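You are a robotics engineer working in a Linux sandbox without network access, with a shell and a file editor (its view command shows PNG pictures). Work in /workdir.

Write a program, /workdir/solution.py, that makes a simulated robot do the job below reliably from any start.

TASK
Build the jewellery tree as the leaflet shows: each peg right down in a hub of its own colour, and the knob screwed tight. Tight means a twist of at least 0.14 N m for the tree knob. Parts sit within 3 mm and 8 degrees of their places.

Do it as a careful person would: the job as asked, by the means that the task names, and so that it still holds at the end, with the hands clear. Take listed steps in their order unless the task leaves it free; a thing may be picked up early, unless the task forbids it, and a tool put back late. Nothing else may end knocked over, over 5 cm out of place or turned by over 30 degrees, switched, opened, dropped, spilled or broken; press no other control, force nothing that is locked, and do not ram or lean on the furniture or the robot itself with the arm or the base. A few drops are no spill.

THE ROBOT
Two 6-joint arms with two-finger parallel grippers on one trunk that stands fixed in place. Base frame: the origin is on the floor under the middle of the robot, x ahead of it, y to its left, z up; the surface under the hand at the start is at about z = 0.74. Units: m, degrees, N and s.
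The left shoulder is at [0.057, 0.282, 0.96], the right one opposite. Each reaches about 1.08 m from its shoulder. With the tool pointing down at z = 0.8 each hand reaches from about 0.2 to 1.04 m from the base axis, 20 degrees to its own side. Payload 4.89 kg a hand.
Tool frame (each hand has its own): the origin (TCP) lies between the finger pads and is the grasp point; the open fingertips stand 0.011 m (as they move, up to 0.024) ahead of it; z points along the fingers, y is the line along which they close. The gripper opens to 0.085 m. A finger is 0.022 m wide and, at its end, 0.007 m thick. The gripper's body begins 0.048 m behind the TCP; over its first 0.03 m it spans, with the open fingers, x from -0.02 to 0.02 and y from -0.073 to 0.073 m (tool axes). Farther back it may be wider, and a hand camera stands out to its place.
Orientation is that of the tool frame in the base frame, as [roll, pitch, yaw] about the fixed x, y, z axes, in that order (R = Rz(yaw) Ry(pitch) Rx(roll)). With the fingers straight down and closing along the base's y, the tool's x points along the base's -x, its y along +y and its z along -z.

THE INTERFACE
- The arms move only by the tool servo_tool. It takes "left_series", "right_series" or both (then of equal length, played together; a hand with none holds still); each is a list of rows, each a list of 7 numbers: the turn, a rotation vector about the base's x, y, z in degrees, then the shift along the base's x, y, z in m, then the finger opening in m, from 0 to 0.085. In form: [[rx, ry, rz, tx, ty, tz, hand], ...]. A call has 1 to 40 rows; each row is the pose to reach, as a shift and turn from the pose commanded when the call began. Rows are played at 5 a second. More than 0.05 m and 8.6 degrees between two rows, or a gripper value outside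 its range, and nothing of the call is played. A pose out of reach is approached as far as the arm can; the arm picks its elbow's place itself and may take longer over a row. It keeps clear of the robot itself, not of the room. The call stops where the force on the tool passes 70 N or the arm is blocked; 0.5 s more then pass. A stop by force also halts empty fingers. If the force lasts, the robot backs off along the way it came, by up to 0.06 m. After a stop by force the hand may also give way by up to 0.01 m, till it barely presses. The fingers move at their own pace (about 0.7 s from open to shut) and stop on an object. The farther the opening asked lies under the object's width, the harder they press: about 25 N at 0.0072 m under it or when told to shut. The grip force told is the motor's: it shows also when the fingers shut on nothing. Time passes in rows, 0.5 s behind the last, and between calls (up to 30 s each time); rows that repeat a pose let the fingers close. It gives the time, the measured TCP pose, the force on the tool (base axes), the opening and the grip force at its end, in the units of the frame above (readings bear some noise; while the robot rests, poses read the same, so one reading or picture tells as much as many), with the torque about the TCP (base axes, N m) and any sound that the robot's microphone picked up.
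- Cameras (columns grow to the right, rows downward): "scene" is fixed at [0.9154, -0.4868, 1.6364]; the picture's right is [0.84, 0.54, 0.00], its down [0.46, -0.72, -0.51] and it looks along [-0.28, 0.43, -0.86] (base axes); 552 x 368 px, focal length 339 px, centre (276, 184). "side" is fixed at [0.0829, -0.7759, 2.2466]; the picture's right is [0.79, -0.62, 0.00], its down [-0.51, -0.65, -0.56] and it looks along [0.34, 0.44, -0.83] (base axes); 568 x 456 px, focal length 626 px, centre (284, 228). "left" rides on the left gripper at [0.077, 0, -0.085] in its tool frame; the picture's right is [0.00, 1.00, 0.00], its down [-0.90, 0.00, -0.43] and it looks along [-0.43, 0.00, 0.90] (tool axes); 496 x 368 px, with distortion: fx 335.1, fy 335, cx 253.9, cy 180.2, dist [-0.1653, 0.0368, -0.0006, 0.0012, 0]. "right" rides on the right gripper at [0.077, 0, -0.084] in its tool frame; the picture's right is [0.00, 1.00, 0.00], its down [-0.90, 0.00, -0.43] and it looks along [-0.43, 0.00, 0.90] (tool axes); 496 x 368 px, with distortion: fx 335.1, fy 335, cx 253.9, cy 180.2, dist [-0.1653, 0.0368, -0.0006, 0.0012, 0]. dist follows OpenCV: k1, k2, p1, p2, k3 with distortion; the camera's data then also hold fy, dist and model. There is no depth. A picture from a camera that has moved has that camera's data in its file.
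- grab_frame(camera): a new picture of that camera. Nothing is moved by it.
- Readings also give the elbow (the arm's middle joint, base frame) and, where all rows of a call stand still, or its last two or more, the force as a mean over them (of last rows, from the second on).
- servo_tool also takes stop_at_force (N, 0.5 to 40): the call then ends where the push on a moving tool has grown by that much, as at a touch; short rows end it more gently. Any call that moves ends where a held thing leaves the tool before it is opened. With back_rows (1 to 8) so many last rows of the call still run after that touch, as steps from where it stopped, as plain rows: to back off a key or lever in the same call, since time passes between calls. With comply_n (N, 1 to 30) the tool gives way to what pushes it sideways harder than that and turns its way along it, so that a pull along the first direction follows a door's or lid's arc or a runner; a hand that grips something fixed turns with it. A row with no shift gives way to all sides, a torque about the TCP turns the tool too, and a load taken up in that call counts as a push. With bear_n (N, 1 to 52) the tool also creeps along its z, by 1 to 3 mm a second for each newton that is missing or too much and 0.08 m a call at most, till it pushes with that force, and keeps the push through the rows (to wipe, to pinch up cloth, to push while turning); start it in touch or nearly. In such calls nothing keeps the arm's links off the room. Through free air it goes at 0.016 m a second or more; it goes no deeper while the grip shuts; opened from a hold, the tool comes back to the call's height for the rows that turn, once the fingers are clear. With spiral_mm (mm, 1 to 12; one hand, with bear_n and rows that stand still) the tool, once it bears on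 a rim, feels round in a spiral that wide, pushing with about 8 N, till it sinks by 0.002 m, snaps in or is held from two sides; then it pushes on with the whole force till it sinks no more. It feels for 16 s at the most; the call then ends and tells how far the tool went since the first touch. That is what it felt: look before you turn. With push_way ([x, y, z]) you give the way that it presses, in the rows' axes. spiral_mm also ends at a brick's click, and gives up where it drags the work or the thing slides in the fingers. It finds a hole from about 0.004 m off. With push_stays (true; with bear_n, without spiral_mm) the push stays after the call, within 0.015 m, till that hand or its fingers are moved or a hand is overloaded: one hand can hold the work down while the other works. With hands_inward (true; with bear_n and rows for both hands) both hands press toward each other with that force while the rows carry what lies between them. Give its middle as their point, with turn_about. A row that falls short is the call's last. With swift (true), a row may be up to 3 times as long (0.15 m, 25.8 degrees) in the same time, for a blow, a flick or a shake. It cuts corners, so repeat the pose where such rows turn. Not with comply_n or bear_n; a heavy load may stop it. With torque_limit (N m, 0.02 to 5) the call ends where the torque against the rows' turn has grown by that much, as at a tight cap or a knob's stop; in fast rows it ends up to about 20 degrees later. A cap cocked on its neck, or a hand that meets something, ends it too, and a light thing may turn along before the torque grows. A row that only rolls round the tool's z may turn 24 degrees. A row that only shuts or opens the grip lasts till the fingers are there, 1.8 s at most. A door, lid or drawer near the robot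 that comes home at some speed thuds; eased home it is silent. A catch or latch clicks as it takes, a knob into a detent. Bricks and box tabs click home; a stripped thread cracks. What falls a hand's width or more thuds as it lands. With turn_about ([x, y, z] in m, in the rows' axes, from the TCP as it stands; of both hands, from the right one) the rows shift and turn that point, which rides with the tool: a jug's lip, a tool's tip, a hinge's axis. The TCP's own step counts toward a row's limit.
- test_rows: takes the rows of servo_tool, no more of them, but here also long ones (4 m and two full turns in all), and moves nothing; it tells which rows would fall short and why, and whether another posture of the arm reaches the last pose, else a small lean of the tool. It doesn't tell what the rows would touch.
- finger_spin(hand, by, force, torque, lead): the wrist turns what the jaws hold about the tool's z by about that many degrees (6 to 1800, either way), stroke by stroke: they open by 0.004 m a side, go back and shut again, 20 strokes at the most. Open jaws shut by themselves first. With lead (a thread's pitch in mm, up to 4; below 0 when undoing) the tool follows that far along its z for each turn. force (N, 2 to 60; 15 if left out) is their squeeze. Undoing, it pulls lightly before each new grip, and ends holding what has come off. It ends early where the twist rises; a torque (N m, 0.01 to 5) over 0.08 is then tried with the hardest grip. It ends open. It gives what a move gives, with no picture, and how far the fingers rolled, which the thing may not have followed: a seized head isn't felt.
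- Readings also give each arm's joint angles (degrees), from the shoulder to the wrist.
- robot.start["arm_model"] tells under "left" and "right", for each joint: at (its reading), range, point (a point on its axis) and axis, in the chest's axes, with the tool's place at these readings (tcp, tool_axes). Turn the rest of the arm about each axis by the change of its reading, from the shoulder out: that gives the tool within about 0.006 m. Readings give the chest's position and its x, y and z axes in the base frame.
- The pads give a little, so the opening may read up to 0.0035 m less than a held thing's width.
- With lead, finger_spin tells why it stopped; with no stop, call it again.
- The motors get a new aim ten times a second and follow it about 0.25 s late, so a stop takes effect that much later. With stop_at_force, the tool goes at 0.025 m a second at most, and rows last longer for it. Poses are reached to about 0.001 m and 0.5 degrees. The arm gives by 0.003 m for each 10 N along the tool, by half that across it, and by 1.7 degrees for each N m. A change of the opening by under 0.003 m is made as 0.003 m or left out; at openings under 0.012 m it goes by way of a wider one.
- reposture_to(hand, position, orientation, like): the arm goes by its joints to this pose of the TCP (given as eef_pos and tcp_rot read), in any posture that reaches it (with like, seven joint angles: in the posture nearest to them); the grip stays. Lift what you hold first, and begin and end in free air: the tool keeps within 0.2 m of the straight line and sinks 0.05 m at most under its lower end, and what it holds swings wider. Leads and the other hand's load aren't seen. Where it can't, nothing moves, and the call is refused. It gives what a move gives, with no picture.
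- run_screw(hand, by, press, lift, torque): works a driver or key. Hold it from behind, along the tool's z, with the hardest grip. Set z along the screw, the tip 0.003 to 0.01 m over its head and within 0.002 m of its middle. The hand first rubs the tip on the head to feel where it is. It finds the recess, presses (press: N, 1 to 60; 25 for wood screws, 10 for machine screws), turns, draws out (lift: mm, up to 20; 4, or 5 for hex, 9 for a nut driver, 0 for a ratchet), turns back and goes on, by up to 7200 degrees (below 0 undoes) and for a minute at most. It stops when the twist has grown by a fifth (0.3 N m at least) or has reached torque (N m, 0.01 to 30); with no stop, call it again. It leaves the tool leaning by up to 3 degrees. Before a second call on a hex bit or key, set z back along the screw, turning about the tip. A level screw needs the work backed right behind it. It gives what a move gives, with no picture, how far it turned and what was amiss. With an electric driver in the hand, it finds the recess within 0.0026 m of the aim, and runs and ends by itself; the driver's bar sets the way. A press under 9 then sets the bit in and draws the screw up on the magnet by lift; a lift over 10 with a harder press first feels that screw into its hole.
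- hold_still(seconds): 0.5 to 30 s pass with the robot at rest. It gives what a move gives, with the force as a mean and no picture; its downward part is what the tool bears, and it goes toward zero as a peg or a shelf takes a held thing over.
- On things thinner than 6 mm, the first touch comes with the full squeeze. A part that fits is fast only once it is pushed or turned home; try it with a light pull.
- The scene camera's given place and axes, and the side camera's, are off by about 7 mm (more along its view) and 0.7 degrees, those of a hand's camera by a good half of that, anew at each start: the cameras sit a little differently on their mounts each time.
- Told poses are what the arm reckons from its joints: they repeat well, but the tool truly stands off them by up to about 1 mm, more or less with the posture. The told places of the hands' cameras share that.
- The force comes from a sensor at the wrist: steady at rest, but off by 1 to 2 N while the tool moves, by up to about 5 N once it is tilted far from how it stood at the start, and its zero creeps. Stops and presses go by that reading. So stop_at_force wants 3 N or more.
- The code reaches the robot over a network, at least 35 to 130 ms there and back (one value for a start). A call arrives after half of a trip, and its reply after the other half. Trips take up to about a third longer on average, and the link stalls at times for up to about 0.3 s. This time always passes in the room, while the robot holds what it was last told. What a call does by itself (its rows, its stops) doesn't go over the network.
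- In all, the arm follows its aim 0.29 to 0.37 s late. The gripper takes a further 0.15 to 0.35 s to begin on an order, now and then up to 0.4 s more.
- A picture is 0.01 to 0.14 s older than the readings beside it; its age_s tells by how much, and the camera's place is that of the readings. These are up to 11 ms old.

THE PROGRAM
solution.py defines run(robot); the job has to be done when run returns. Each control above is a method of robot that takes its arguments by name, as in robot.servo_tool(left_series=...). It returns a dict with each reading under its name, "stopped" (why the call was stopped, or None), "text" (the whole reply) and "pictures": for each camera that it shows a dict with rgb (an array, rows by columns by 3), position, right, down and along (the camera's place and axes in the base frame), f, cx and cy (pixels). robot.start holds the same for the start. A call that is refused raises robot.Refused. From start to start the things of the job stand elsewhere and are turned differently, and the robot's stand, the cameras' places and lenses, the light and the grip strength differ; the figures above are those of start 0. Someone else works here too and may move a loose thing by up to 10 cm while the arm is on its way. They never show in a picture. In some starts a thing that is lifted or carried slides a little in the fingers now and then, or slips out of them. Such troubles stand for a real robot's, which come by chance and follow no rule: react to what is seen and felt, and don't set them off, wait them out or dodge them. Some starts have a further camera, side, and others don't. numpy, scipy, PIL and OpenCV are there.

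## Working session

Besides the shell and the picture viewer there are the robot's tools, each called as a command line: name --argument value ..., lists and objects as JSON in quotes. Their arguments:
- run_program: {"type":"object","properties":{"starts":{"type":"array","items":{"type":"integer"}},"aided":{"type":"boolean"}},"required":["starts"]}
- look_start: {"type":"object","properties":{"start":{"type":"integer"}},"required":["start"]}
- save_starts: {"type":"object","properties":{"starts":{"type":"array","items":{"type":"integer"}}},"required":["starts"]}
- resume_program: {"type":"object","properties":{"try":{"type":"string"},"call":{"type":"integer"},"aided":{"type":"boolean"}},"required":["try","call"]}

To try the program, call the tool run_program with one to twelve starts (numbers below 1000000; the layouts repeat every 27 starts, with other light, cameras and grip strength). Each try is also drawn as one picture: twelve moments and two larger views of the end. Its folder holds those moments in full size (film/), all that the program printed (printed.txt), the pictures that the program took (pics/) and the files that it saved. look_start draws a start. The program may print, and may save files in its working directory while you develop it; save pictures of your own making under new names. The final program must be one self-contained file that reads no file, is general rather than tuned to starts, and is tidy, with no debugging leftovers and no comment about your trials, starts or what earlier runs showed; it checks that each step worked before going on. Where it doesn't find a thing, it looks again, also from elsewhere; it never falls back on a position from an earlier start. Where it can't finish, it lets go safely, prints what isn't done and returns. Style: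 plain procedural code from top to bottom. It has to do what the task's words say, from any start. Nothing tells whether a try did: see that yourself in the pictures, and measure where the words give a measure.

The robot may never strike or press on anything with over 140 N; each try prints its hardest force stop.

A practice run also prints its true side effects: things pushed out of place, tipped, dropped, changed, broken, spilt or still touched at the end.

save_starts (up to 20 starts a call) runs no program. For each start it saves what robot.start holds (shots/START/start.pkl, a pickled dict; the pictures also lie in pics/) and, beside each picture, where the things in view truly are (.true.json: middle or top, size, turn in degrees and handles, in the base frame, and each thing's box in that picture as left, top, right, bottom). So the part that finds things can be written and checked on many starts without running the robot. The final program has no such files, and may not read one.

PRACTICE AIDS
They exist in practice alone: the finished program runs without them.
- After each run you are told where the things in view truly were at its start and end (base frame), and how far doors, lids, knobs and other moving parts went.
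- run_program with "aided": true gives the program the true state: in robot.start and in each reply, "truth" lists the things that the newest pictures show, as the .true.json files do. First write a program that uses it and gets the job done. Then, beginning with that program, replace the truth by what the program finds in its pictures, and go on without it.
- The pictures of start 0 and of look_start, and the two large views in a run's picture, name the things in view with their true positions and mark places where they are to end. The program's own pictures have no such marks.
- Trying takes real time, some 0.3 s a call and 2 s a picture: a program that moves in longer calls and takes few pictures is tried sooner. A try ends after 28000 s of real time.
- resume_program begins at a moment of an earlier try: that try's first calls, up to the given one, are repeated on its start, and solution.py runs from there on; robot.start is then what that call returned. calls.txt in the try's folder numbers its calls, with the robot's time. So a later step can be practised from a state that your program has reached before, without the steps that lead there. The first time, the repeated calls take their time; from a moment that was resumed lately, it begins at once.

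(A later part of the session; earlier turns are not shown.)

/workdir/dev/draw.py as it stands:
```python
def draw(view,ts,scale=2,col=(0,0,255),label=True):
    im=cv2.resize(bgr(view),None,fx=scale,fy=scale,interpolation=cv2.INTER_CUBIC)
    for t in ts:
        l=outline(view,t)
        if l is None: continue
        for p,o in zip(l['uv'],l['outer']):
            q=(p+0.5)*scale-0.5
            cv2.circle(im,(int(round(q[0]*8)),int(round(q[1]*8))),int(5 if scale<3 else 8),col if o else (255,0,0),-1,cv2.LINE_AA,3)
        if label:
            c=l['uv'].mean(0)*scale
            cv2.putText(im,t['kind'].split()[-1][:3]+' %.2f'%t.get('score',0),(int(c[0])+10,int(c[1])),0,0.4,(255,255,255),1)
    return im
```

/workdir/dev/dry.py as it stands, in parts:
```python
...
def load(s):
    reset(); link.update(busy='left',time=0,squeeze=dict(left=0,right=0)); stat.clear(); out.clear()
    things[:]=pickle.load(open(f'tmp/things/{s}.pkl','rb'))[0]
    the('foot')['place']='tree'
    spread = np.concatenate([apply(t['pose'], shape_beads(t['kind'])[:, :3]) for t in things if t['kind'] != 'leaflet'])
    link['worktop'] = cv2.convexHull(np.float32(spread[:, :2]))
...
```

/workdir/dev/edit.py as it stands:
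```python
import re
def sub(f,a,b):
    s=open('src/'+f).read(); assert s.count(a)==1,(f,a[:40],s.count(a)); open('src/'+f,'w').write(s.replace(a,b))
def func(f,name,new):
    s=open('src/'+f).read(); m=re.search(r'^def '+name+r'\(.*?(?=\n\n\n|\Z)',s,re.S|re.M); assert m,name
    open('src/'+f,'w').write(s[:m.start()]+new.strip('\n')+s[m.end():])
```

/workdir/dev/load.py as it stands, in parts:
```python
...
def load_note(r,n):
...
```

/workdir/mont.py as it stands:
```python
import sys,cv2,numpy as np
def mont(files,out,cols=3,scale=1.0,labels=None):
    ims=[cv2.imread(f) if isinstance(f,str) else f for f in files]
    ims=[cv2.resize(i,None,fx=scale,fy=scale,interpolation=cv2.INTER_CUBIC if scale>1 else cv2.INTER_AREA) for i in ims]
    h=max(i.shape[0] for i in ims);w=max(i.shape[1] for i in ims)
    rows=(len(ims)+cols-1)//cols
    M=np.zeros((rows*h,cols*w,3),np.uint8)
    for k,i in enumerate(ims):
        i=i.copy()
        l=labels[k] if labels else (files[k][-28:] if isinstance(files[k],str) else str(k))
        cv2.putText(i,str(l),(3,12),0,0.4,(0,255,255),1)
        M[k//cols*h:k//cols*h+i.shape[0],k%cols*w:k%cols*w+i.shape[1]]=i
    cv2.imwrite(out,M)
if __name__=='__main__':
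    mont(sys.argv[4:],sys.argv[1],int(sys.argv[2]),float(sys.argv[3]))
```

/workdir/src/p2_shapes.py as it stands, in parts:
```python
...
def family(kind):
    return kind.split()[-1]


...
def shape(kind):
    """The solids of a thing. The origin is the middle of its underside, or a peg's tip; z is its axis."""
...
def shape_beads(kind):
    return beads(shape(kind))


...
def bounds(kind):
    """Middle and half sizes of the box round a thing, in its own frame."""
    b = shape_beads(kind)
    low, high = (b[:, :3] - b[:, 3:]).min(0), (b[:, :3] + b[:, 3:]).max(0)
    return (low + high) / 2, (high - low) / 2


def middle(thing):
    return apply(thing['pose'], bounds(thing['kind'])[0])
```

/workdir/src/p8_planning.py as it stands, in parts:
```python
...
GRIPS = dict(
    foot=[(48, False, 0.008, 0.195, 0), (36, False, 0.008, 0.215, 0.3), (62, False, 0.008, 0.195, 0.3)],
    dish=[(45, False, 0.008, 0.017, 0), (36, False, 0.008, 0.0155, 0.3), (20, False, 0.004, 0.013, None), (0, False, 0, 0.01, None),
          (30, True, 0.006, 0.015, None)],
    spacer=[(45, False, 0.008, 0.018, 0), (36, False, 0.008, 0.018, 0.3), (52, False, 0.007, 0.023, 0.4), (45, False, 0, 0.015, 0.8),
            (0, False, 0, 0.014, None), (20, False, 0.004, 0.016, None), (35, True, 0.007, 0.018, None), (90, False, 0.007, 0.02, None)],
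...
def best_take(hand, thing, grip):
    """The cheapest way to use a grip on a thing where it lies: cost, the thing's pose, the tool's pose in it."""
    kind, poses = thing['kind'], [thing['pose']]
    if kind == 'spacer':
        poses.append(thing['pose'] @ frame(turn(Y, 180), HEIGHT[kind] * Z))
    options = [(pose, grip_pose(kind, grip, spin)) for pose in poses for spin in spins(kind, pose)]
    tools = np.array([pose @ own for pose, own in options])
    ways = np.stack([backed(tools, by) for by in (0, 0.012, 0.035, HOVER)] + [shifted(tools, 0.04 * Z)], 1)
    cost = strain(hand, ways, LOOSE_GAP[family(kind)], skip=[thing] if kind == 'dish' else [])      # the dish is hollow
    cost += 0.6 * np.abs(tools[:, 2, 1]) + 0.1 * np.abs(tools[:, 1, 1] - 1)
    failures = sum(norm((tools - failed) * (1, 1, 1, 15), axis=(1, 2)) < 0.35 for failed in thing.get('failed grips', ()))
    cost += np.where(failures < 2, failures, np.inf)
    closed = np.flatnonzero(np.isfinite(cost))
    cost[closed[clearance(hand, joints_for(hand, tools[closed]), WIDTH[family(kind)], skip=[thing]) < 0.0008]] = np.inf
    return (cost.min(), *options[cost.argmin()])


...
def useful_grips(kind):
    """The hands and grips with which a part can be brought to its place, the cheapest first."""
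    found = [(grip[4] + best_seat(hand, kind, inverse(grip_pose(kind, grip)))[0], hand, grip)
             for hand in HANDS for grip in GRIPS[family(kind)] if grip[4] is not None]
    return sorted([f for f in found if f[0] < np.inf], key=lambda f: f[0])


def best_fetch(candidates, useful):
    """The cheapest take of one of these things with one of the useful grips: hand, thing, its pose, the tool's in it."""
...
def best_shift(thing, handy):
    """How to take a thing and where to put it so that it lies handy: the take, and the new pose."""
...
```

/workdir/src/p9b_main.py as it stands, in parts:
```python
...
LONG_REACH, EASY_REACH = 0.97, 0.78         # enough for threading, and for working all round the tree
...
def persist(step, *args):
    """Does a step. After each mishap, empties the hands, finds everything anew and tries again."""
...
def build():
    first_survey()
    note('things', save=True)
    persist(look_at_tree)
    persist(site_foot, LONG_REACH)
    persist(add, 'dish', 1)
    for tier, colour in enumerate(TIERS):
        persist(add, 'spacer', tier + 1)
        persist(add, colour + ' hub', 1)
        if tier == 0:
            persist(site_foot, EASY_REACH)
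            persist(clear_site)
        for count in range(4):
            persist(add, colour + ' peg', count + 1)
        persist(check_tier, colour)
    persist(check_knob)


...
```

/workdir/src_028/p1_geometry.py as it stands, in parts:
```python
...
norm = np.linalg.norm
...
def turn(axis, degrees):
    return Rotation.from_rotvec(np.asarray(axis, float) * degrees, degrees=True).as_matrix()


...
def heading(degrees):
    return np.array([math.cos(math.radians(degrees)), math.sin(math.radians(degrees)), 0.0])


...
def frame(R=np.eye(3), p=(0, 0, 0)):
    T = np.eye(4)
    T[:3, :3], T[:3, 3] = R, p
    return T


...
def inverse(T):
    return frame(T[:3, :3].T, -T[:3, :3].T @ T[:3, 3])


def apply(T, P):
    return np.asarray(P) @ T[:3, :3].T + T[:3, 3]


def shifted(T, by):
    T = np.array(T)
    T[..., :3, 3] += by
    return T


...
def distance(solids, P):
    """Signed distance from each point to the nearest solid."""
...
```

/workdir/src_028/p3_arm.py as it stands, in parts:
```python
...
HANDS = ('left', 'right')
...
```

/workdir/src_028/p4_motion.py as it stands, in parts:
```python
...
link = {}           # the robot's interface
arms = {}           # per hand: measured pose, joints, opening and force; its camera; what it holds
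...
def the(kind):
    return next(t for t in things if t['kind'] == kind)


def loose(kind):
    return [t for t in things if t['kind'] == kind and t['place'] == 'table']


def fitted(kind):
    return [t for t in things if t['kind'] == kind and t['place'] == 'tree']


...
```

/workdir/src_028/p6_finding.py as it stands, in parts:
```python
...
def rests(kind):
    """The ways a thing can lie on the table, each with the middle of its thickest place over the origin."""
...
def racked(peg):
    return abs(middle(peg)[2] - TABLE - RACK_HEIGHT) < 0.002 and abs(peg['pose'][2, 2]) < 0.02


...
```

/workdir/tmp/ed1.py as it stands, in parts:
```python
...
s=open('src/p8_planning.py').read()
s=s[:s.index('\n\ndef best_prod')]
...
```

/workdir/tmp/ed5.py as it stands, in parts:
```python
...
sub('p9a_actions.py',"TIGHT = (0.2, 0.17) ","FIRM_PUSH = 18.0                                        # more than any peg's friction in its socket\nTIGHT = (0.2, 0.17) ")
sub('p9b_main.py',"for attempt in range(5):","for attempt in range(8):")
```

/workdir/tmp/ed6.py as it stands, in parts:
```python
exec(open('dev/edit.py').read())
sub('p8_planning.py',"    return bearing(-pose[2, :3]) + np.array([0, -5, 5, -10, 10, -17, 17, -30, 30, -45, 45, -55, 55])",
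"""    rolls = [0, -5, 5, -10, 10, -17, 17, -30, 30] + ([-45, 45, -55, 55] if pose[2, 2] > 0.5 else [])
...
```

View /workdir/runs/032_start7/film.png

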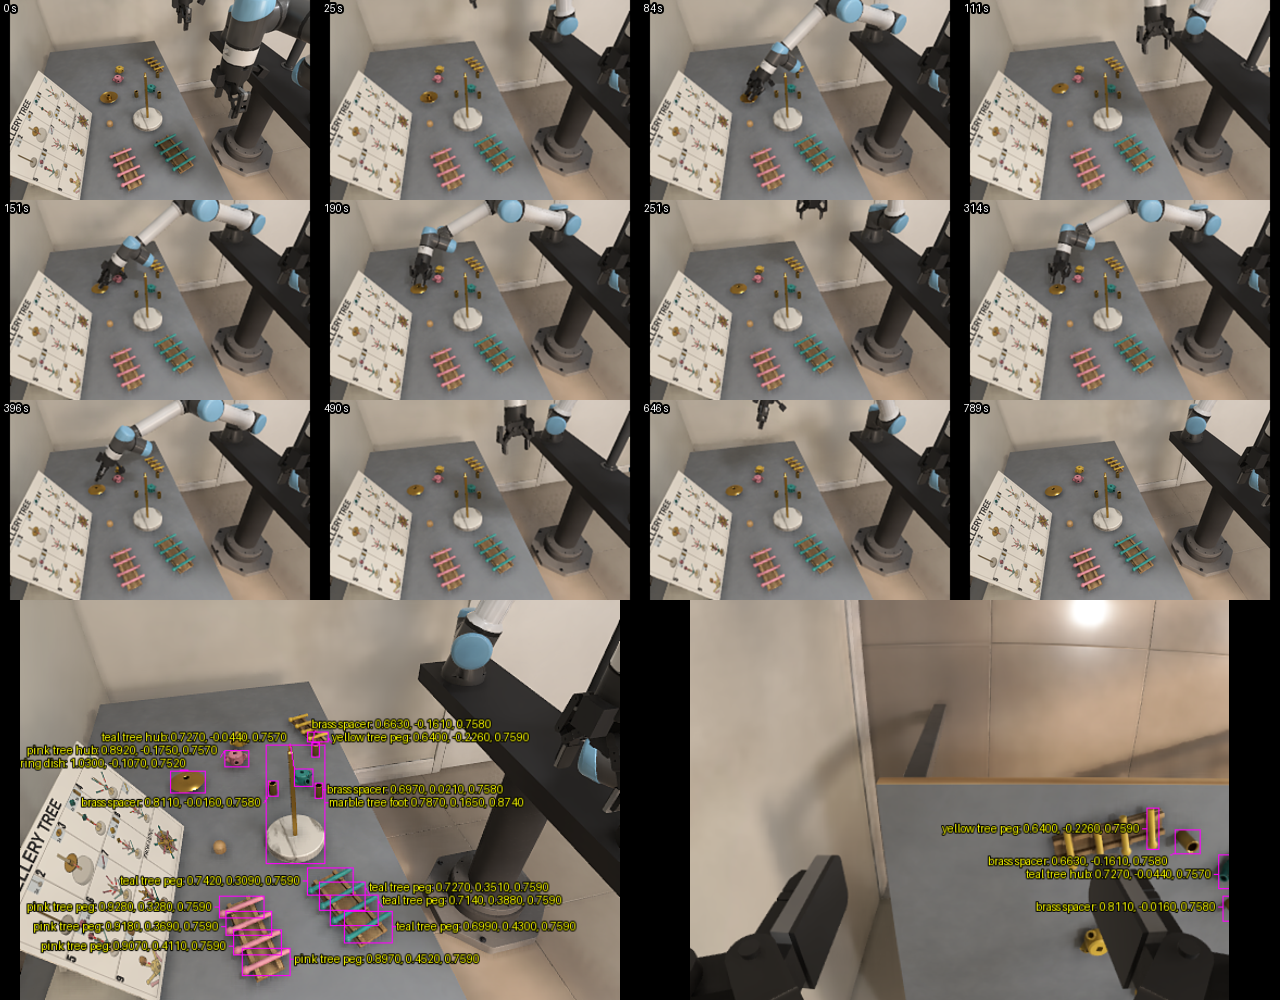

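```bash
cd /workdir && grep -n "TROUBLE no pink" runs/032_start20/log.txt | head -1; cat > tmp/t1.py <<'E'
exec(open('/workdir/dev/load.py').read())
for n in (94,int(sys.argv[1])):
    load_note('032_start20',n)
    stray=[t for t in loose('pink peg') if not racked(t)][0]
    print(n,middle(stray),stray['pose'][:3,2],len(fitted('pink peg')))
    useful=useful_grips('pink peg'); print(len(useful))
    print('fetch',bool(best_fetch([stray],useful)))
    takes=[(round(best_take(hand,stray,grip)[0],2),hand,grip) for hand in HANDS for grip in GRIPS['peg']]
    print([t for t in takes if t[0]<np.inf])
    t0=time.time(); m=best_shift(stray,lambda t:best_fetch([t],useful)); print('shift',m and m[1][:3,3],time.time()-t0)
E
python tmp/t1.py $(grep "TROUBLE no pink" runs/032_start20/log.txt | head -1 | sed 's/.*#//'); sed -n '/EXP drop dish/,/EXP drop pink/p' runs/032_start20/log.txt | grep "EXP\|survey\|^grip\|^put" | cut -c1-170
```

```text
197:TROUBLE no pink peg can be taken 1117 #110
94 [ 0.764 -0.133  0.746] [0.871 0.49  0.029] 0
12
fetch False
[]
shift None 0.794579029083252
110 [ 0.764 -0.133  0.746] [0.871 0.49  0.029] 3
8
fetch False
[]
shift None 0.8268330097198486
EXP drop dish [0.6463 -0.0113 0.8688] #006
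survey ((dish 0.7717 [0.6525 -0.0093 0.7522] 1 False)) () #010
grip dish right False 0.0238 [1.58 1.23 0.65] 42 [-8.38 0 33.38] [0.7071 0 -0.7071] #013
grip spacer left False 0.0199 [1.05 0.07 -1.81] 41.8 [-8.57 0 34.57] [0.7071 0 -0.7071] #018
grip teal hub right False 0.0378 [1.23 -0.18 -0.33] 42 [-7.31 0 37.31] [0.7071 0 -0.7071] #023
EXP drop teal hub [0.9033 -0.2268 0.9156] #024
survey ((teal hub 0.8627 [1.053 -0.3186 0.7569] 1 False)) () #028
grip teal hub right False 0.0378 [1.6 1.47 1.02] 40.2 [-7.31 0 37.31] [0.7071 0 -0.7071] #031
grip foot right False 0.0101 [2.06 1.07 1.76] 41.3 [-9.75 0 211] [0.7431 0 -0.6691] #035
put foot [-0.4 -0.4 1.1] [4.55 2.76 -4.44] 
grip teal peg left False 0.0101 [-0.32 -0.65 -0.67] 42.5 [-16.89 2.98 63.98] [0.7319 -0.129 -0.6691] #041
EXP drop teal peg [0.7064 0.1626 0.8751] #042
survey ((teal peg 0.7713 [0.6937 0.1496 0.7465] 0.02971 False)) () #048
grip teal peg left False 0.0101 [-0.8 -1.26 -1.11] 42.1 [-16.89 2.98 63.98] [0.7319 -0.129 -0.6691] #051
grip teal peg left False 0.0101 [-0.28 -0.6 -0.1] 41.7 [-16.89 2.98 63.98] [0.7319 -0.129 -0.6691] #056
grip teal peg left False 0.0101 [-0.21 -1.09 -0.59] 41.5 [-16.89 2.98 63.98] [0.7319 -0.129 -0.6691] #061
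grip teal peg left False 0.0101 [0.58 0.38 -0.38] 41 [-21.98 0 49.06] [0.866 -0 0.5] #066
put teal peg [-0.0236 0.3992 0.7025] [1.5 -0.1 -0.3] 
grip teal peg left False 0.0101 [-1.35 -0.9 -1.36] 41.7 [-16.89 2.98 63.98] [0.7319 -0.129 -0.6691] #068
grip spacer left False 0.0203 [0.41 -0.25 -0.47] 41.4 [-8.57 0 34.57] [0.7071 0 -0.7071] #076
grip pink hub right False 0.0378 [2.77 3.37 2.74] 41.6 [5.17 5.17 37.31] [-0.5 -0.5 -0.7071] #081
grip pink peg left False 0.0097 [0.02 -0.76 0.77] 42 [-19.82 0 51.71] [0.9135 -0 -0.4067] #086
EXP drop pink peg [0.7541 -0.0465 0.9892] #087
```

View /workdir/runs/032_start20/film.png

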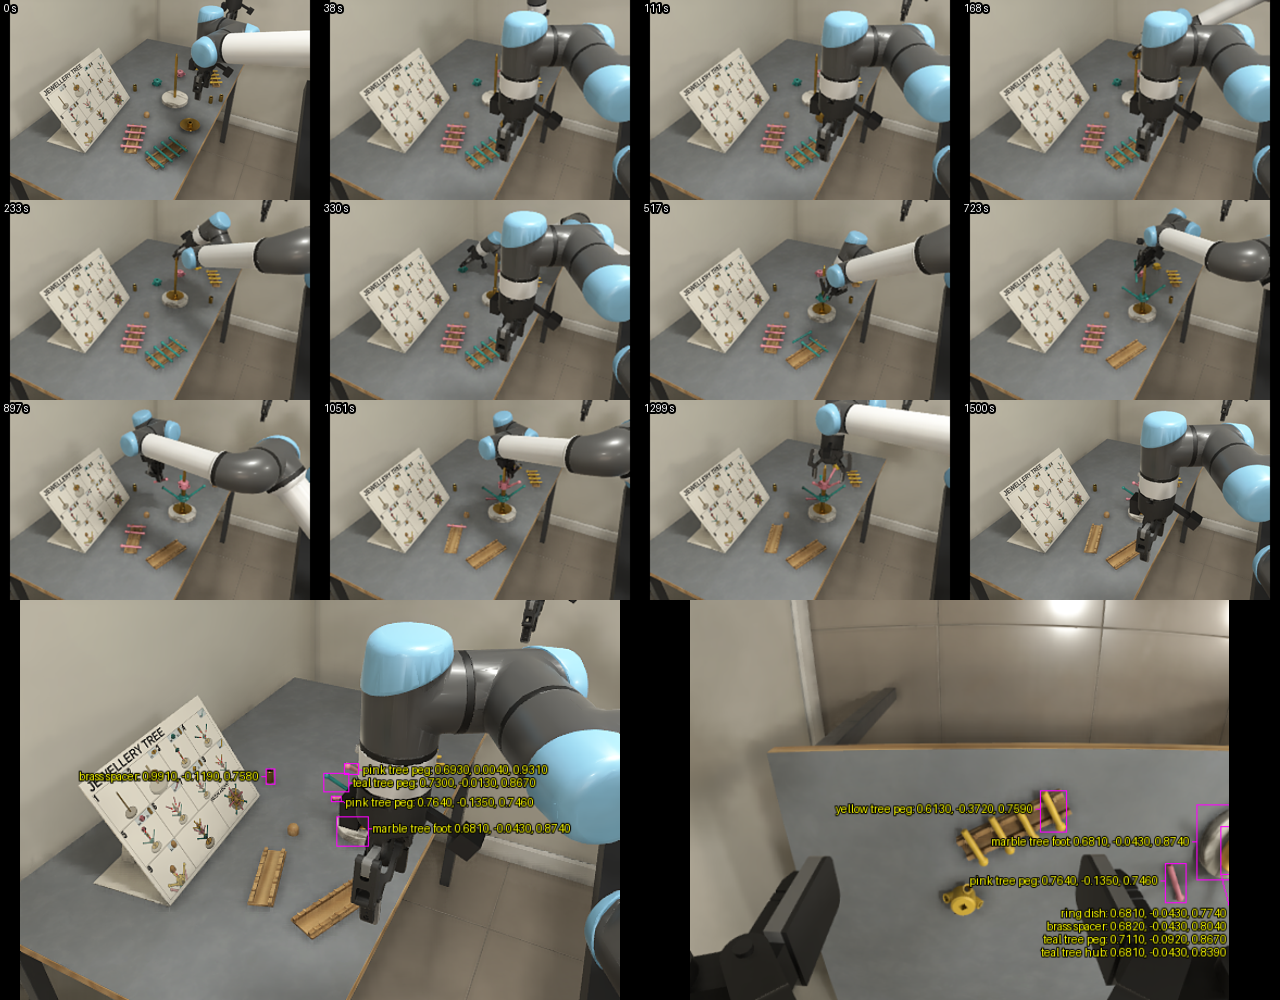

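```bash
cd /workdir && cat > tmp/t2.py <<'E'
exec(open('/workdir/dev/load.py').read())
import re
for r in ('024_start4','026_start32','028_start15','029_start15'):
    L=open(f'runs/{r}/log.txt').read().split('\n')
    for i,l in enumerate(L):
        if 'slipped' in l:
            g=[x for x in L[:i] if x.startswith('grip')][-1]; hand='left' if ' left ' in g else 'right'
            try:
                load_note(r,int(g.split('#')[1])); a=arms[hand]['pose'][:3,3]; t0=link.get('time')
            except Exception as e: a=t0=None
            load_note(r,int(l.split('#')[1])); b=arms[hand]['pose'][:3,3]
            print(r,l[8:30],a,t0,'->',b,link.get('time'),[x[:90] for x in L[i:] if x.startswith('survey')][:1])
E
python tmp/t2.py; grep -h "^held .* peg" runs/02[6-9]*/log.txt runs/03*/log.txt | python3 -c "
import sys,re,numpy as np
P=np.array([[float(x) for x in re.search(r'\[(.*?)\] \[(.*?)\]',l).group(1).split()+re.search(r'\[(.*?)\] \[(.*?)\]',l).group(2).split()] for l in sys.stdin])
print(len(P),np.percentile(P,[0,2,50,98,100],axis=0).round(1))"
```

```text
024_start4 the pink hub slipped o None None -> [ 0.752 -0.258  0.867] 585.2 []
026_start32 the spacer slipped out [0.634 0.09  0.774] 198.1 -> [0.78  0.039 0.986] 204.3 ['survey ((spacer 0.786 [0.7275 0.0822 0.7503] 0.0001416 False)) () #018']
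028_start15 the spacer slipped out [0.627 0.361 0.774] 1539.0 -> [0.626 0.233 0.918] 1544.5 ['survey ((spacer 0.9097 [0.6589 0.2608 0.7503] 0.0001172 False)) () #136']
029_start15 the pink hub slipped o [ 0.726 -0.133  0.778] 553.4 -> [ 0.727 -0.133  0.817] 557.5 ['survey ((pink hub 0.7964 [0.7413 -0.1159 0.7573] 1 False)) () #059']
029_start15 the pink hub slipped o [ 0.739 -0.121  0.778] 621.9 -> [ 0.681 -0.001  0.942] 627.6 ['survey ((pink hub 0.845 [0.7869 0.0064 0.7575] 1 False)) () #068']
029_start15 the pink hub slipped o [0.786 0.014 0.778] 694.6 -> [0.786 0.014 0.817] 698.1 ['survey ((pink hub 0.8282 [0.7876 0.0065 0.7575] 1 False)) () #077']
174 [[-1.2 -1.5 -2.9 -0.3 -0.5 -0.3]
 [-1.1 -1.3 -2.6 -0.2 -0.2 -0.3]
 [ 0.2  0.4 -1.2 -0.   0.3 -0. ]
 [ 2.   1.3  0.4  0.2  1.4  0.3]
 [ 2.8  1.5  1.   0.4  4.1  0.4]]
```

```bash
cd /workdir && cat > tmp/t3.py <<'E'
exec(open('/workdir/dev/load.py').read())
import re
rng=np.random.default_rng(int(sys.argv[2]))
r=sys.argv[1]
steps=[(m[1],int(m[2])) for l in open(f'runs/{r}/log.txt') if (m:=re.search(r'step (.*?) [\d.]+ #(\d+)',l))]
for kind,n in [[s for s in steps if s[0]==k][i] for k,i in (('spacer',1),('pink hub',0),('spacer',-1),('yellow hub',0),('knob',0),('pink peg',-1))]:
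    out=[]
    load_note(r,n); useful=useful_grips(kind); rod=the('foot')['pose'][:2,3]; th=loose(kind)[0]
    for rad in (0.09,0.11,0.13,0.16,0.2):
        ok=tot=0
        while tot<8:
            k=rng.integers(len(rests(kind))) if 'peg' not in kind else 1
            T=rests(kind)[k][0]; T=shifted(T,-apply(T,bounds(kind)[0])*(1,1,0))
            th['pose']=frame(turn(Z,rng.uniform(0,360)),(*(rod+rad*heading(rng.uniform(0,360))[:2]),0))@T
            P=apply(th['pose'],shape_beads(kind)[:,:3])
            if min(distance(shape(t['kind']),apply(inverse(t['pose']),P)).min() for t in things if t is not th)<0.003:
                tot+=0.02; continue
            tot=int(tot)+1
            ok+=any(best_take(h,th,g)[0]<np.inf for h in HANDS for g in GRIPS[family(kind)])
        out.append('%d/8'%ok)
    print(r,kind.ljust(10),*out,flush=True)
E
timeout 560 python tmp/t3.py 027_start30 1 > tmp/o1.txt & timeout 560 python tmp/t3.py 027_start78 2 > tmp/o2.txt; wait; cat tmp/o1.txt tmp/o2.txt
```

```text
027_start30 spacer     6/8 6/8 7/8 7/8 7/8
027_start30 pink hub   7/8 7/8 8/8 8/8 7/8
027_start30 spacer     6/8 6/8 7/8 8/8 8/8
027_start30 yellow hub 6/8 8/8 6/8 8/8 7/8
027_start30 knob       6/8 5/8 6/8 6/8 5/8
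027_start30 pink peg   0/8 5/8 5/8 8/8 8/8
027_start78 spacer     5/8 5/8 7/8 7/8 7/8
027_start78 pink hub   7/8 7/8 8/8 8/8 8/8
027_start78 spacer     5/8 8/8 8/8 8/8 7/8
027_start78 yellow hub 3/8 6/8 8/8 6/8 8/8
027_start78 knob       5/8 6/8 5/8 3/8 6/8
027_start78 pink peg   0/8 4/8 6/8 7/8 6/8
```

```bash
cd /workdir && cat > tmp/ed7.py <<'E'
exec(open('dev/edit.py').read())
sub('p9b_main.py',"            persist(site_foot, EASY_REACH)\n            persist(clear_site)\n","            persist(site_foot, EASY_REACH)\n        persist(clear_site)\n")
sub('p8_planning.py',"""    failures = sum(norm((tools - failed) * (1, 1, 1, 15), axis=(1, 2)) < 0.35 for failed in thing.get('failed grips', ()))
    cost += np.where(failures < 2, failures, np.inf)
""","""    failed = thing.get('failed grips', ())
    alike = sum(norm((tools - tool) * (1, 1, 1, 15), axis=(1, 2)) < 0.35 for tool in failed)
    cost += np.where((alike < 2) & (len(failed) < 8), alike, np.inf)
""")
E
python tmp/ed7.py; ./build.sh; python dev/dry.py 4 | tail -1;  python dev/dry.py 17 | tail -1
```

```text
4 [ 0.751 -0.139] [ 0.66 -0.02] 37s 2749 diL spL huR F14 Sk t48L t48L t48L t48L spL huR p66L p66L p66L Sp p48L spR huR y48R y48R Sp y48R Sp y48R knR
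17 [0.685 0.049] [0.685 0.049] 34s 2561 diR spL huR t48L t48L t41L t41L spL huR p76L0.6 p76L0.6 p76L0.6 p76L0.7 spL huR y57R y48R y57R y57R0.6 Sk knL
```

run_program --starts '[108,109,110,111,112,113,114,115,116]'

```text
start 108: the program ran to its end; ended at 1429 s after 679 calls; force stops 0; side effects: none; picture: runs/033_start108/film.png
truly, at the start (base frame, m): marble tree foot middle [0.712, 0.017, 0.874], turned 2.0 degrees; ring dish middle [0.572, 0.0, 0.752], turned 99.0 degrees; brass spacer middle [0.838, -0.265, 0.758], turned -9.0 degrees; teal tree peg middle [0.638, 0.267, 0.759], turned -98.0 degrees; teal tree peg middle [0.632, 0.223, 0.759], turned -98.0 degrees; teal tree peg middle [0.626, 0.184, 0.759], turned -98.0 degrees; teal tree peg middle [0.62, 0.14, 0.759], turned -98.0 degrees; teal tree hub middle [0.745, -0.109, 0.757], turned 119.0 degrees; brass spacer middle [0.597, -0.156, 0.758], turned -48.0 degrees; pink tree peg middle [0.799, 0.293, 0.759], turned -99.0 degrees; pink tree peg middle [0.793, 0.251, 0.759], turned -99.0 degrees; pink tree peg middle [0.786, 0.207, 0.759], turned -99.0 degrees; pink tree peg middle [0.78, 0.166, 0.759], turned -99.0 degrees; pink tree hub middle [0.854, -0.336, 0.757], turned -85.0 degrees; brass spacer middle [0.888, -0.206, 0.758], turned 10.0 degrees; yellow tree peg middle [0.606, -0.255, 0.759], turned -103.0 degrees
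truly, at the end (base frame, m): marble tree foot middle [0.712, 0.017, 0.874], turned 4.0 degrees; ring dish middle [0.712, 0.016, 0.774], turned 109.0 degrees; brass spacer middle [0.711, 0.016, 0.874], turned -4.0 degrees; teal tree peg middle [0.75, 0.059, 0.867], turned -55.0 degrees; teal tree peg middle [0.669, 0.055, 0.867], turned 53.0 degrees; teal tree peg middle [0.674, -0.026, 0.867], turned 158.0 degrees; teal tree peg middle [0.754, -0.021, 0.867], turned -126.0 degrees; teal tree hub middle [0.712, 0.017, 0.839], turned 93.0 degrees; brass spacer middle [0.711, 0.016, 0.804], turned -43.0 degrees; pink tree peg middle [0.715, -0.033, 0.931], turned -170.0 degrees; pink tree peg middle [0.662, 0.013, 0.931], turned 99.0 degrees; pink tree peg middle [0.708, 0.066, 0.931], turned 24.0 degrees; pink tree peg middle [0.761, 0.02, 0.931], turned -64.0 degrees; pink tree hub middle [0.712, 0.016, 0.909], turned 4.0 degrees; brass spacer middle [0.712, 0.016, 0.944], turned 103.0 degrees; yellow tree peg middle [0.684, -0.015, 0.994], turned 149.0 degrees
The tree is built.

start 109: the program ran to its end; ended at 1494 s after 684 calls; force stops 0; side effects: none; picture: runs/033_start109/film.png
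truly, at the start (base frame, m): marble tree foot middle [0.781, 0.088, 0.874], turned -105.0 degrees; ring dish middle [0.594, 0.19, 0.752], turned -90.0 degrees; brass spacer middle [0.568, 0.023, 0.758], turned 102.0 degrees; teal tree peg middle [0.611, 0.408, 0.759], turned -66.0 degrees; teal tree peg middle [0.628, 0.367, 0.759], turned -66.0 degrees; teal tree peg middle [0.644, 0.331, 0.759], turned -66.0 degrees; teal tree peg middle [0.662, 0.291, 0.759], turned -66.0 degrees; teal tree hub middle [0.757, -0.067, 0.757], turned -166.0 degrees; brass spacer middle [0.689, -0.316, 0.758], turned -151.0 degrees; pink tree peg middle [0.844, 0.377, 0.759], turned -109.0 degrees; pink tree peg middle [0.83, 0.337, 0.759], turned -109.0 degrees; pink tree peg middle [0.816, 0.295, 0.759], turned -109.0 degrees; pink tree peg middle [0.801, 0.256, 0.759], turned -109.0 degrees; pink tree hub middle [0.764, -0.2, 0.757], turned 36.0 degrees; brass spacer middle [0.711, -0.402, 0.758], turned 157.0 degrees; yellow tree peg middle [0.669, -0.098, 0.759], turned -99.0 degrees
truly, at the end (base frame, m): marble tree foot middle [0.663, 0.061, 0.874], turned -106.0 degrees; ring dish middle [0.663, 0.06, 0.774], turned -19.0 degrees; brass spacer middle [0.663, 0.061, 0.804], turned 179.0 degrees; teal tree peg middle [0.713, 0.089, 0.867], turned -78.0 degrees; teal tree peg middle [0.691, 0.011, 0.867], turned -165.0 degrees; teal tree peg middle [0.635, 0.111, 0.867], turned -2.0 degrees; teal tree peg middle [0.613, 0.033, 0.867], turned 105.0 degrees; teal tree hub middle [0.663, 0.061, 0.839], turned -105.0 degrees; brass spacer middle [0.663, 0.061, 0.874], turned -163.0 degrees; pink tree peg middle [0.676, 0.108, 0.931], turned -76.0 degrees; pink tree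 peg middle [0.71, 0.047, 0.931], turned -75.0 degrees; pink tree peg middle [0.649, 0.013, 0.931], turned 173.0 degrees; pink tree peg middle [0.615, 0.074, 0.93], turned 83.0 degrees; pink tree hub middle [0.663, 0.061, 0.909], turned 164.0 degrees; brass spacer middle [0.663, 0.06, 0.944], turned -116.0 degrees; yellow tree peg middle [0.626, 0.04, 0.994], turned 128.0 degrees
No good grip on the spacer; looking again.
A pink peg stands 5 mm proud; pushing it home.
The tree is built.

start 110: the program ran to its end; ended at 1338 s after 648 calls; force stops 0; side effects: none; picture: runs/033_start110/film.png
truly, at the start (base frame, m): marble tree foot middle [0.598, -0.073, 0.874], turned -84.0 degrees; ring dish middle [0.583, 0.092, 0.752], turned -13.0 degrees; brass spacer middle [0.936, -0.197, 0.758], turned 170.0 degrees; teal tree peg middle [0.625, 0.324, 0.759], turned -87.0 degrees; teal tree peg middle [0.626, 0.279, 0.759], turned -87.0 degrees; teal tree peg middle [0.628, 0.24, 0.759], turned -87.0 degrees; teal tree peg middle [0.63, 0.196, 0.759], turned -87.0 degrees; teal tree hub middle [0.913, -0.107, 0.757], turned -105.0 degrees; brass spacer middle [0.773, -0.047, 0.758], turned -64.0 degrees; pink tree peg middle [0.756, 0.282, 0.759], turned -76.0 degrees; pink tree peg middle [0.767, 0.241, 0.759], turned -76.0 degrees; pink tree peg middle [0.778, 0.198, 0.759], turned -76.0 degrees; pink tree peg middle [0.788, 0.158, 0.759], turned -76.0 degrees; pink tree hub middle [0.69, -0.248, 0.757], turned -171.0 degrees; brass spacer middle [0.791, -0.28, 0.758], turned -135.0 degrees; yellow tree peg middle [0.588, -0.296, 0.759], turned -112.0 degrees
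truly, at the end (base frame, m): marble tree foot middle [0.598, -0.073, 0.874], turned -84.0 degrees; ring dish middle [0.598, -0.073, 0.774], turned 84.0 degrees; brass spacer middle [0.598, -0.073, 0.804], turned -96.0 degrees; teal tree peg middle [0.641, -0.11, 0.867], turned -141.0 degrees; teal tree peg middle [0.56, -0.116, 0.867], turned 151.0 degrees; teal tree peg middle [0.636, -0.03, 0.867], turned -83.0 degrees; teal tree peg middle [0.555, -0.035, 0.867], turned 35.0 degrees; teal tree hub middle [0.598, -0.073, 0.839], turned -86.0 degrees; brass spacer middle [0.598, -0.073, 0.944], turned -74.0 degrees; pink tree peg middle [0.604, -0.122, 0.931], turned 175.0 degrees; pink tree peg middle [0.592, -0.024, 0.931], turned -3.0 degrees; pink tree peg middle [0.549, -0.079, 0.931], turned 105.0 degrees; pink tree peg middle [0.647, -0.068, 0.931], turned -75.0 degrees; pink tree hub middle [0.598, -0.073, 0.909], turned -173.0 degrees; brass spacer middle [0.598, -0.073, 0.874], turned -56.0 degrees; yellow tree peg middle [0.571, -0.106, 0.994], turned 152.0 degrees
The tree is built.

start 111: the program ran to its end; ended at 1564 s after 729 calls; force stops 0; side effects: none; picture: runs/033_start111/film.png
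truly, at the start (base frame, m): marble tree foot middle [0.795, 0.08, 0.874], turned -88.0 degrees; ring dish middle [0.624, -0.041, 0.752], turned 34.0 degrees; brass spacer middle [0.63, -0.263, 0.758], turned -86.0 degrees; teal tree peg middle [0.67, 0.291, 0.759], turned -105.0 degrees; teal tree peg middle [0.659, 0.248, 0.759], turned -105.0 degrees; teal tree peg middle [0.648, 0.21, 0.759], turned -105.0 degrees; teal tree peg middle [0.637, 0.167, 0.759], turned -105.0 degrees; teal tree hub middle [0.885, -0.181, 0.757], turned -152.0 degrees; brass spacer middle [0.818, -0.066, 0.758], turned -24.0 degrees; pink tree peg middle [0.884, 0.374, 0.759], turned -86.0 degrees; pink tree peg middle [0.887, 0.332, 0.759], turned -86.0 degrees; pink tree peg middle [0.89, 0.288, 0.759], turned -86.0 degrees; pink tree peg middle [0.893, 0.246, 0.759], turned -86.0 degrees; pink tree hub middle [0.748, -0.149, 0.757], turned -70.0 degrees; brass spacer middle [0.629, -0.14, 0.758], turned -6.0 degrees; yellow tree peg middle [0.711, -0.27, 0.759], turned -84.0 degrees
truly, at the end (base frame, m): marble tree foot middle [0.703, 0.02, 0.874], turned -88.0 degrees; ring dish middle [0.703, 0.02, 0.774], turned 126.0 degrees; brass spacer middle [0.703, 0.02, 0.804], turned -174.0 degrees; teal tree peg middle [0.743, 0.062, 0.867], turned -62.0 degrees; teal tree peg middle [0.662, 0.06, 0.867], turned 45.0 degrees; teal tree peg middle [0.664, -0.022, 0.867], turned 159.0 degrees; teal tree peg middle [0.745, -0.019, 0.867], turned -129.0 degrees; teal tree hub middle [0.703, 0.02, 0.839], turned -178.0 degrees; brass spacer middle [0.703, 0.021, 0.944], turned 22.0 degrees; pink tree peg middle [0.7, 0.07, 0.931], turned -52.0 degrees; pink tree peg middle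 [0.653, 0.017, 0.931], turned 138.0 degrees; pink tree peg middle [0.752, 0.023, 0.931], turned -104.0 degrees; pink tree peg middle [0.706, -0.029, 0.931], turned -140.0 degrees; pink tree hub middle [0.703, 0.02, 0.909], turned -87.0 degrees; brass spacer middle [0.702, 0.02, 0.874], turned -4.0 degrees; yellow tree peg middle [0.731, 0.05, 0.994], turned -21.0 degrees
The yellow peg caught; lining it up again.
The tree is built.

start 112: the program ran to its end; ended at 1532 s after 714 calls; force stops 0; side effects: none; picture: runs/033_start112/film.png
truly, at the start (base frame, m): marble tree foot middle [0.75, -0.139, 0.874], turned -83.0 degrees; ring dish middle [0.605, -0.211, 0.752], turned 1.0 degrees; brass spacer middle [0.582, -0.105, 0.758], turned -164.0 degrees; teal tree peg middle [0.589, 0.226, 0.759], turned -64.0 degrees; teal tree peg middle [0.608, 0.186, 0.759], turned -64.0 degrees; teal tree peg middle [0.626, 0.15, 0.759], turned -64.0 degrees; teal tree peg middle [0.645, 0.11, 0.759], turned -64.0 degrees; teal tree hub middle [0.846, -0.275, 0.757], turned -95.0 degrees; brass spacer middle [0.678, -0.034, 0.758], turned 51.0 degrees; pink tree peg middle [0.836, 0.271, 0.759], turned -121.0 degrees; pink tree peg middle [0.815, 0.235, 0.759], turned -121.0 degrees; pink tree peg middle [0.792, 0.197, 0.759], turned -121.0 degrees; pink tree peg middle [0.771, 0.161, 0.759], turned -121.0 degrees; pink tree hub middle [0.763, -0.346, 0.757], turned -93.0 degrees; brass spacer middle [0.863, -0.083, 0.758], turned -166.0 degrees; yellow tree peg middle [0.631, -0.336, 0.759], turned -96.0 degrees
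truly, at the end (base frame, m): marble tree foot middle [0.62, -0.139, 0.874], turned -83.0 degrees; ring dish middle [0.62, -0.138, 0.774], turned -83.0 degrees; brass spacer middle [0.62, -0.139, 0.804], turned 112.0 degrees; teal tree peg middle [0.664, -0.174, 0.867], turned -136.0 degrees; teal tree peg middle [0.584, -0.184, 0.867], turned 166.0 degrees; teal tree peg middle [0.575, -0.103, 0.867], turned 23.0 degrees; teal tree peg middle [0.655, -0.094, 0.867], turned -47.0 degrees; teal tree hub middle [0.619, -0.139, 0.839], turned 6.0 degrees; brass spacer middle [0.62, -0.139, 0.944], turned -2.0 degrees; pink tree peg middle [0.614, -0.09, 0.931], turned -52.0 degrees; pink tree peg middle [0.571, -0.145, 0.931], turned 126.0 degrees; pink tree peg middle [0.669, -0.133, 0.931], turned -74.0 degrees; pink tree peg middle [0.626, -0.188, 0.931], turned -165.0 degrees; pink tree hub middle [0.62, -0.139, 0.909], turned -173.0 degrees; brass spacer middle [0.62, -0.139, 0.874], turned 139.0 degrees; yellow tree peg middle [0.653, -0.165, 0.994], turned -119.0 degrees
The yellow peg caught; lining it up again.
The tree is built.

start 113: the program ran to its end; ended at 1482 s after 684 calls; force stops 0; side effects: none; picture: runs/033_start113/film.png
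truly, at the start (base frame, m): marble tree foot middle [0.845, 0.055, 0.874], turned 142.0 degrees; ring dish middle [0.669, -0.039, 0.752], turned -93.0 degrees; brass spacer middle [0.632, 0.184, 0.758], turned 60.0 degrees; teal tree peg middle [0.744, 0.474, 0.759], turned -101.0 degrees; teal tree peg middle [0.735, 0.43, 0.759], turned -101.0 degrees; teal tree peg middle [0.728, 0.391, 0.759], turned -101.0 degrees; teal tree peg middle [0.719, 0.348, 0.759], turned -101.0 degrees; teal tree hub middle [0.799, -0.107, 0.757], turned -10.0 degrees; brass spacer middle [1.006, -0.161, 0.758], turned 169.0 degrees; pink tree peg middle [0.863, 0.41, 0.759], turned -76.0 degrees; pink tree peg middle [0.873, 0.369, 0.759], turned -76.0 degrees; pink tree peg middle [0.883, 0.326, 0.759], turned -76.0 degrees; pink tree peg middle [0.893, 0.285, 0.759], turned -76.0 degrees; pink tree hub middle [0.857, -0.237, 0.757], turned -112.0 degrees; brass spacer middle [0.671, 0.046, 0.758], turned 36.0 degrees; yellow tree peg middle [0.654, -0.191, 0.759], turned -98.0 degrees
truly, at the end (base frame, m): marble tree foot middle [0.701, 0.023, 0.874], turned 142.0 degrees; ring dish middle [0.7, 0.023, 0.774], turned -130.0 degrees; brass spacer middle [0.7, 0.024, 0.874], turned 22.0 degrees; teal tree peg middle [0.644, 0.015, 0.867], turned 75.0 degrees; teal tree peg middle [0.692, 0.08, 0.867], turned 5.0 degrees; teal tree peg middle [0.708, -0.033, 0.867], turned -155.0 degrees; teal tree peg middle [0.757, 0.031, 0.867], turned -106.0 degrees; teal tree hub middle [0.7, 0.023, 0.839], turned -37.0 degrees; brass spacer middle [0.701, 0.024, 0.944], turned 131.0 degrees; pink tree peg middle [0.731, 0.062, 0.931], turned -131.0 degrees; pink tree peg middle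 [0.74, -0.007, 0.931], turned -159.0 degrees; pink tree peg middle [0.661, 0.053, 0.931], turned 26.0 degrees; pink tree peg middle [0.67, -0.016, 0.931], turned -172.0 degrees; pink tree hub middle [0.701, 0.023, 0.909], turned -128.0 degrees; brass spacer middle [0.701, 0.023, 0.804], turned -1.0 degrees; yellow tree peg middle [0.659, 0.018, 0.994], turned 107.0 degrees
No good grip on the dish; looking again.
The teal peg caught; lining it up again.
The tree is built.

start 114: the program ran to its end; ended at 986 s after 480 calls; force stops 0; side effects: none; picture: runs/033_start114/film.png
truly, at the start (base frame, m): marble tree foot middle [0.719, -0.024, 0.874], turned 88.0 degrees; ring dish middle [0.569, 0.038, 0.752], turned 110.0 degrees; brass spacer middle [0.765, -0.167, 0.758], turned -94.0 degrees; teal tree peg middle [0.575, 0.413, 0.759], turned -62.0 degrees; teal tree peg middle [0.596, 0.373, 0.759], turned -62.0 degrees; teal tree peg middle [0.614, 0.338, 0.759], turned -62.0 degrees; teal tree peg middle [0.634, 0.299, 0.759], turned -62.0 degrees; teal tree hub middle [0.66, -0.202, 0.757], turned -135.0 degrees; brass spacer middle [0.761, 0.127, 0.758], turned 33.0 degrees; pink tree peg middle [0.764, 0.395, 0.759], turned -92.0 degrees; pink tree peg middle [0.763, 0.353, 0.759], turned -92.0 degrees; pink tree peg middle [0.761, 0.309, 0.759], turned -92.0 degrees; pink tree peg middle [0.76, 0.267, 0.759], turned -92.0 degrees; pink tree hub middle [0.851, -0.236, 0.757], turned -101.0 degrees; brass spacer middle [0.533, -0.084, 0.758], turned -5.0 degrees; yellow tree peg middle [0.635, -0.304, 0.759], turned -86.0 degrees
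truly, at the end (base frame, m): marble tree foot middle [0.719, -0.024, 0.874], turned 88.0 degrees; ring dish middle [0.719, -0.024, 0.774], turned 108.0 degrees; brass spacer middle [0.765, -0.167, 0.758], turned -94.0 degrees; teal tree peg middle [0.577, 0.407, 0.759], turned -63.0 degrees; teal tree peg middle [0.678, -0.063, 0.867], turned 151.0 degrees; teal tree peg middle [0.68, 0.018, 0.867], turned 6.0 degrees; teal tree peg middle [0.761, 0.015, 0.867], turned -62.0 degrees; teal tree hub middle [0.719, -0.024, 0.839], turned -92.0 degrees; brass spacer middle [0.761, 0.127, 0.758], turned 33.0 degrees; pink tree peg middle [0.764, 0.395, 0.759], turned -92.0 degrees; pink tree peg middle [0.763, 0.353, 0.759], turned -92.0 degrees; pink tree peg middle [0.761, 0.309, 0.759], turned -92.0 degrees; pink tree peg middle [0.76, 0.267, 0.759], turned -92.0 degrees; pink tree hub middle [0.851, -0.236, 0.757], turned -101.0 degrees; brass spacer middle [0.718, -0.024, 0.804], turned -6.0 degrees; yellow tree peg middle [0.635, -0.304, 0.759], turned -86.0 degrees
Mishap: no clear way for the left arm.
Mishap: no clear way for the left arm.
Mishap: no clear way for the left arm.
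Mishap: no clear way for the left arm.
Mishap: no clear way for the left arm.
Mishap: no clear way for the left arm.
Mishap: no clear way for the left arm.
Mishap: no clear way for the left arm.
Stopped: too many mishaps in one step. Not done: teal peg, spacer, pink hub, pink peg, pink peg, pink peg, pink peg, spacer, yellow hub, yellow peg, yellow peg, yellow peg, yellow peg, knob.

start 115: the program ran to its end; ended at 1588 s after 742 calls; force stops 0; side effects: none; picture: runs/033_start115/film.png
truly, at the start (base frame, m): marble tree foot middle [0.787, 0.165, 0.874], turned 0.0 degrees; ring dish middle [0.952, -0.033, 0.752], turned 60.0 degrees; brass spacer middle [0.811, -0.016, 0.758], turned 163.0 degrees; teal tree peg middle [0.699, 0.43, 0.759], turned -71.0 degrees; teal tree peg middle [0.714, 0.388, 0.759], turned -71.0 degrees; teal tree peg middle [0.727, 0.351, 0.759], turned -71.0 degrees; teal tree peg middle [0.742, 0.309, 0.759], turned -71.0 degrees; teal tree hub middle [0.727, -0.044, 0.757], turned 156.0 degrees; brass spacer middle [0.663, -0.161, 0.758], turned 159.0 degrees; pink tree peg middle [0.897, 0.452, 0.759], turned -76.0 degrees; pink tree peg middle [0.907, 0.411, 0.759], turned -76.0 degrees; pink tree peg middle [0.918, 0.369, 0.759], turned -76.0 degrees; pink tree peg middle [0.928, 0.328, 0.759], turned -76.0 degrees; pink tree hub middle [0.892, -0.175, 0.757], turned 90.0 degrees; brass spacer middle [0.697, 0.021, 0.758], turned 110.0 degrees; yellow tree peg middle [0.64, -0.226, 0.759], turned -74.0 degrees
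truly, at the end (base frame, m): marble tree foot middle [0.681, -0.079, 0.874], turned 1.0 degrees; ring dish middle [0.681, -0.079, 0.774], turned 39.0 degrees; brass spacer middle [0.681, -0.079, 0.944], turned 136.0 degrees; teal tree peg middle [0.641, -0.12, 0.867], turned 140.0 degrees; teal tree peg middle [0.64, -0.039, 0.867], turned 31.0 degrees; teal tree peg middle [0.722, -0.119, 0.867], turned -166.0 degrees; teal tree peg middle [0.721, -0.038, 0.867], turned -58.0 degrees; teal tree hub middle [0.681, -0.079, 0.839], turned -179.0 degrees; brass spacer middle [0.682, -0.079, 0.804], turned 160.0 degrees; pink tree peg middle [0.731, -0.079, 0.931], turned -103.0 degrees; pink tree peg middle [0.631, -0.08, 0.931], turned 13.0 degrees; pink tree peg middle [0.68, -0.03, 0.931], turned -38.0 degrees; pink tree peg middle [0.682, -0.129, 0.931], turned -121.0 degrees; pink tree hub middle [0.681, -0.079, 0.909], turned 1.0 degrees; brass spacer middle [0.681, -0.08, 0.874], turned 81.0 degrees; yellow tree peg middle [0.71, -0.05, 0.994], turned -30.0 degrees
The teal peg caught; lining it up again.
The yellow peg caught; lining it up again.
The tree is built.

start 116: the program ran to its end; ended at 1417 s after 680 calls; force stops 0; side effects: none; picture: runs/033_start116/film.png
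truly, at the start (base frame, m): marble tree foot middle [0.833, 0.052, 0.874], turned -88.0 degrees; ring dish middle [0.681, 0.184, 0.752], turned -180.0 degrees; brass spacer middle [0.628, -0.141, 0.758], turned 28.0 degrees; teal tree peg middle [0.646, 0.402, 0.759], turned -93.0 degrees; teal tree peg middle [0.643, 0.358, 0.759], turned -93.0 degrees; teal tree peg middle [0.641, 0.318, 0.759], turned -93.0 degrees; teal tree peg middle [0.638, 0.274, 0.759], turned -93.0 degrees; teal tree hub middle [0.961, -0.1, 0.757], turned 24.0 degrees; brass spacer middle [0.734, -0.068, 0.758], turned -14.0 degrees; pink tree peg middle [0.882, 0.449, 0.759], turned -67.0 degrees; pink tree peg middle [0.898, 0.411, 0.759], turned -67.0 degrees; pink tree peg middle [0.915, 0.37, 0.759], turned -67.0 degrees; pink tree peg middle [0.931, 0.331, 0.759], turned -67.0 degrees; pink tree hub middle [0.869, -0.253, 0.757], turned 129.0 degrees; brass spacer middle [0.821, -0.151, 0.758], turned 65.0 degrees; yellow tree peg middle [0.661, -0.204, 0.759], turned -70.0 degrees
truly, at the end (base frame, m): marble tree foot middle [0.66, 0.062, 0.874], turned -88.0 degrees; ring dish middle [0.659, 0.062, 0.774], turned -177.0 degrees; brass spacer middle [0.66, 0.062, 0.874], turned 29.0 degrees; teal tree peg middle [0.618, 0.101, 0.867], turned 28.0 degrees; teal tree peg middle [0.699, 0.104, 0.867], turned -46.0 degrees; teal tree peg middle [0.621, 0.02, 0.867], turned 124.0 degrees; teal tree peg middle [0.702, 0.023, 0.867], turned -140.0 degrees; teal tree hub middle [0.66, 0.062, 0.839], turned 2.0 degrees; brass spacer middle [0.659, 0.062, 0.944], turned -38.0 degrees; pink tree peg middle [0.658, 0.111, 0.931], turned -57.0 degrees; pink tree peg middle [0.61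, 0.06, 0.931], turned 125.0 degrees; pink tree peg middle [0.709, 0.064, 0.931], turned -113.0 degrees; pink tree peg middle [0.661, 0.012, 0.931], turned -119.0 degrees; pink tree hub middle [0.66, 0.062, 0.909], turned 92.0 degrees; brass spacer middle [0.66, 0.061, 0.804], turned 69.0 degrees; yellow tree peg middle [0.688, 0.092, 0.994], turned -25.0 degrees
The pink hub caught; lining it up again.
The tree is built.
```

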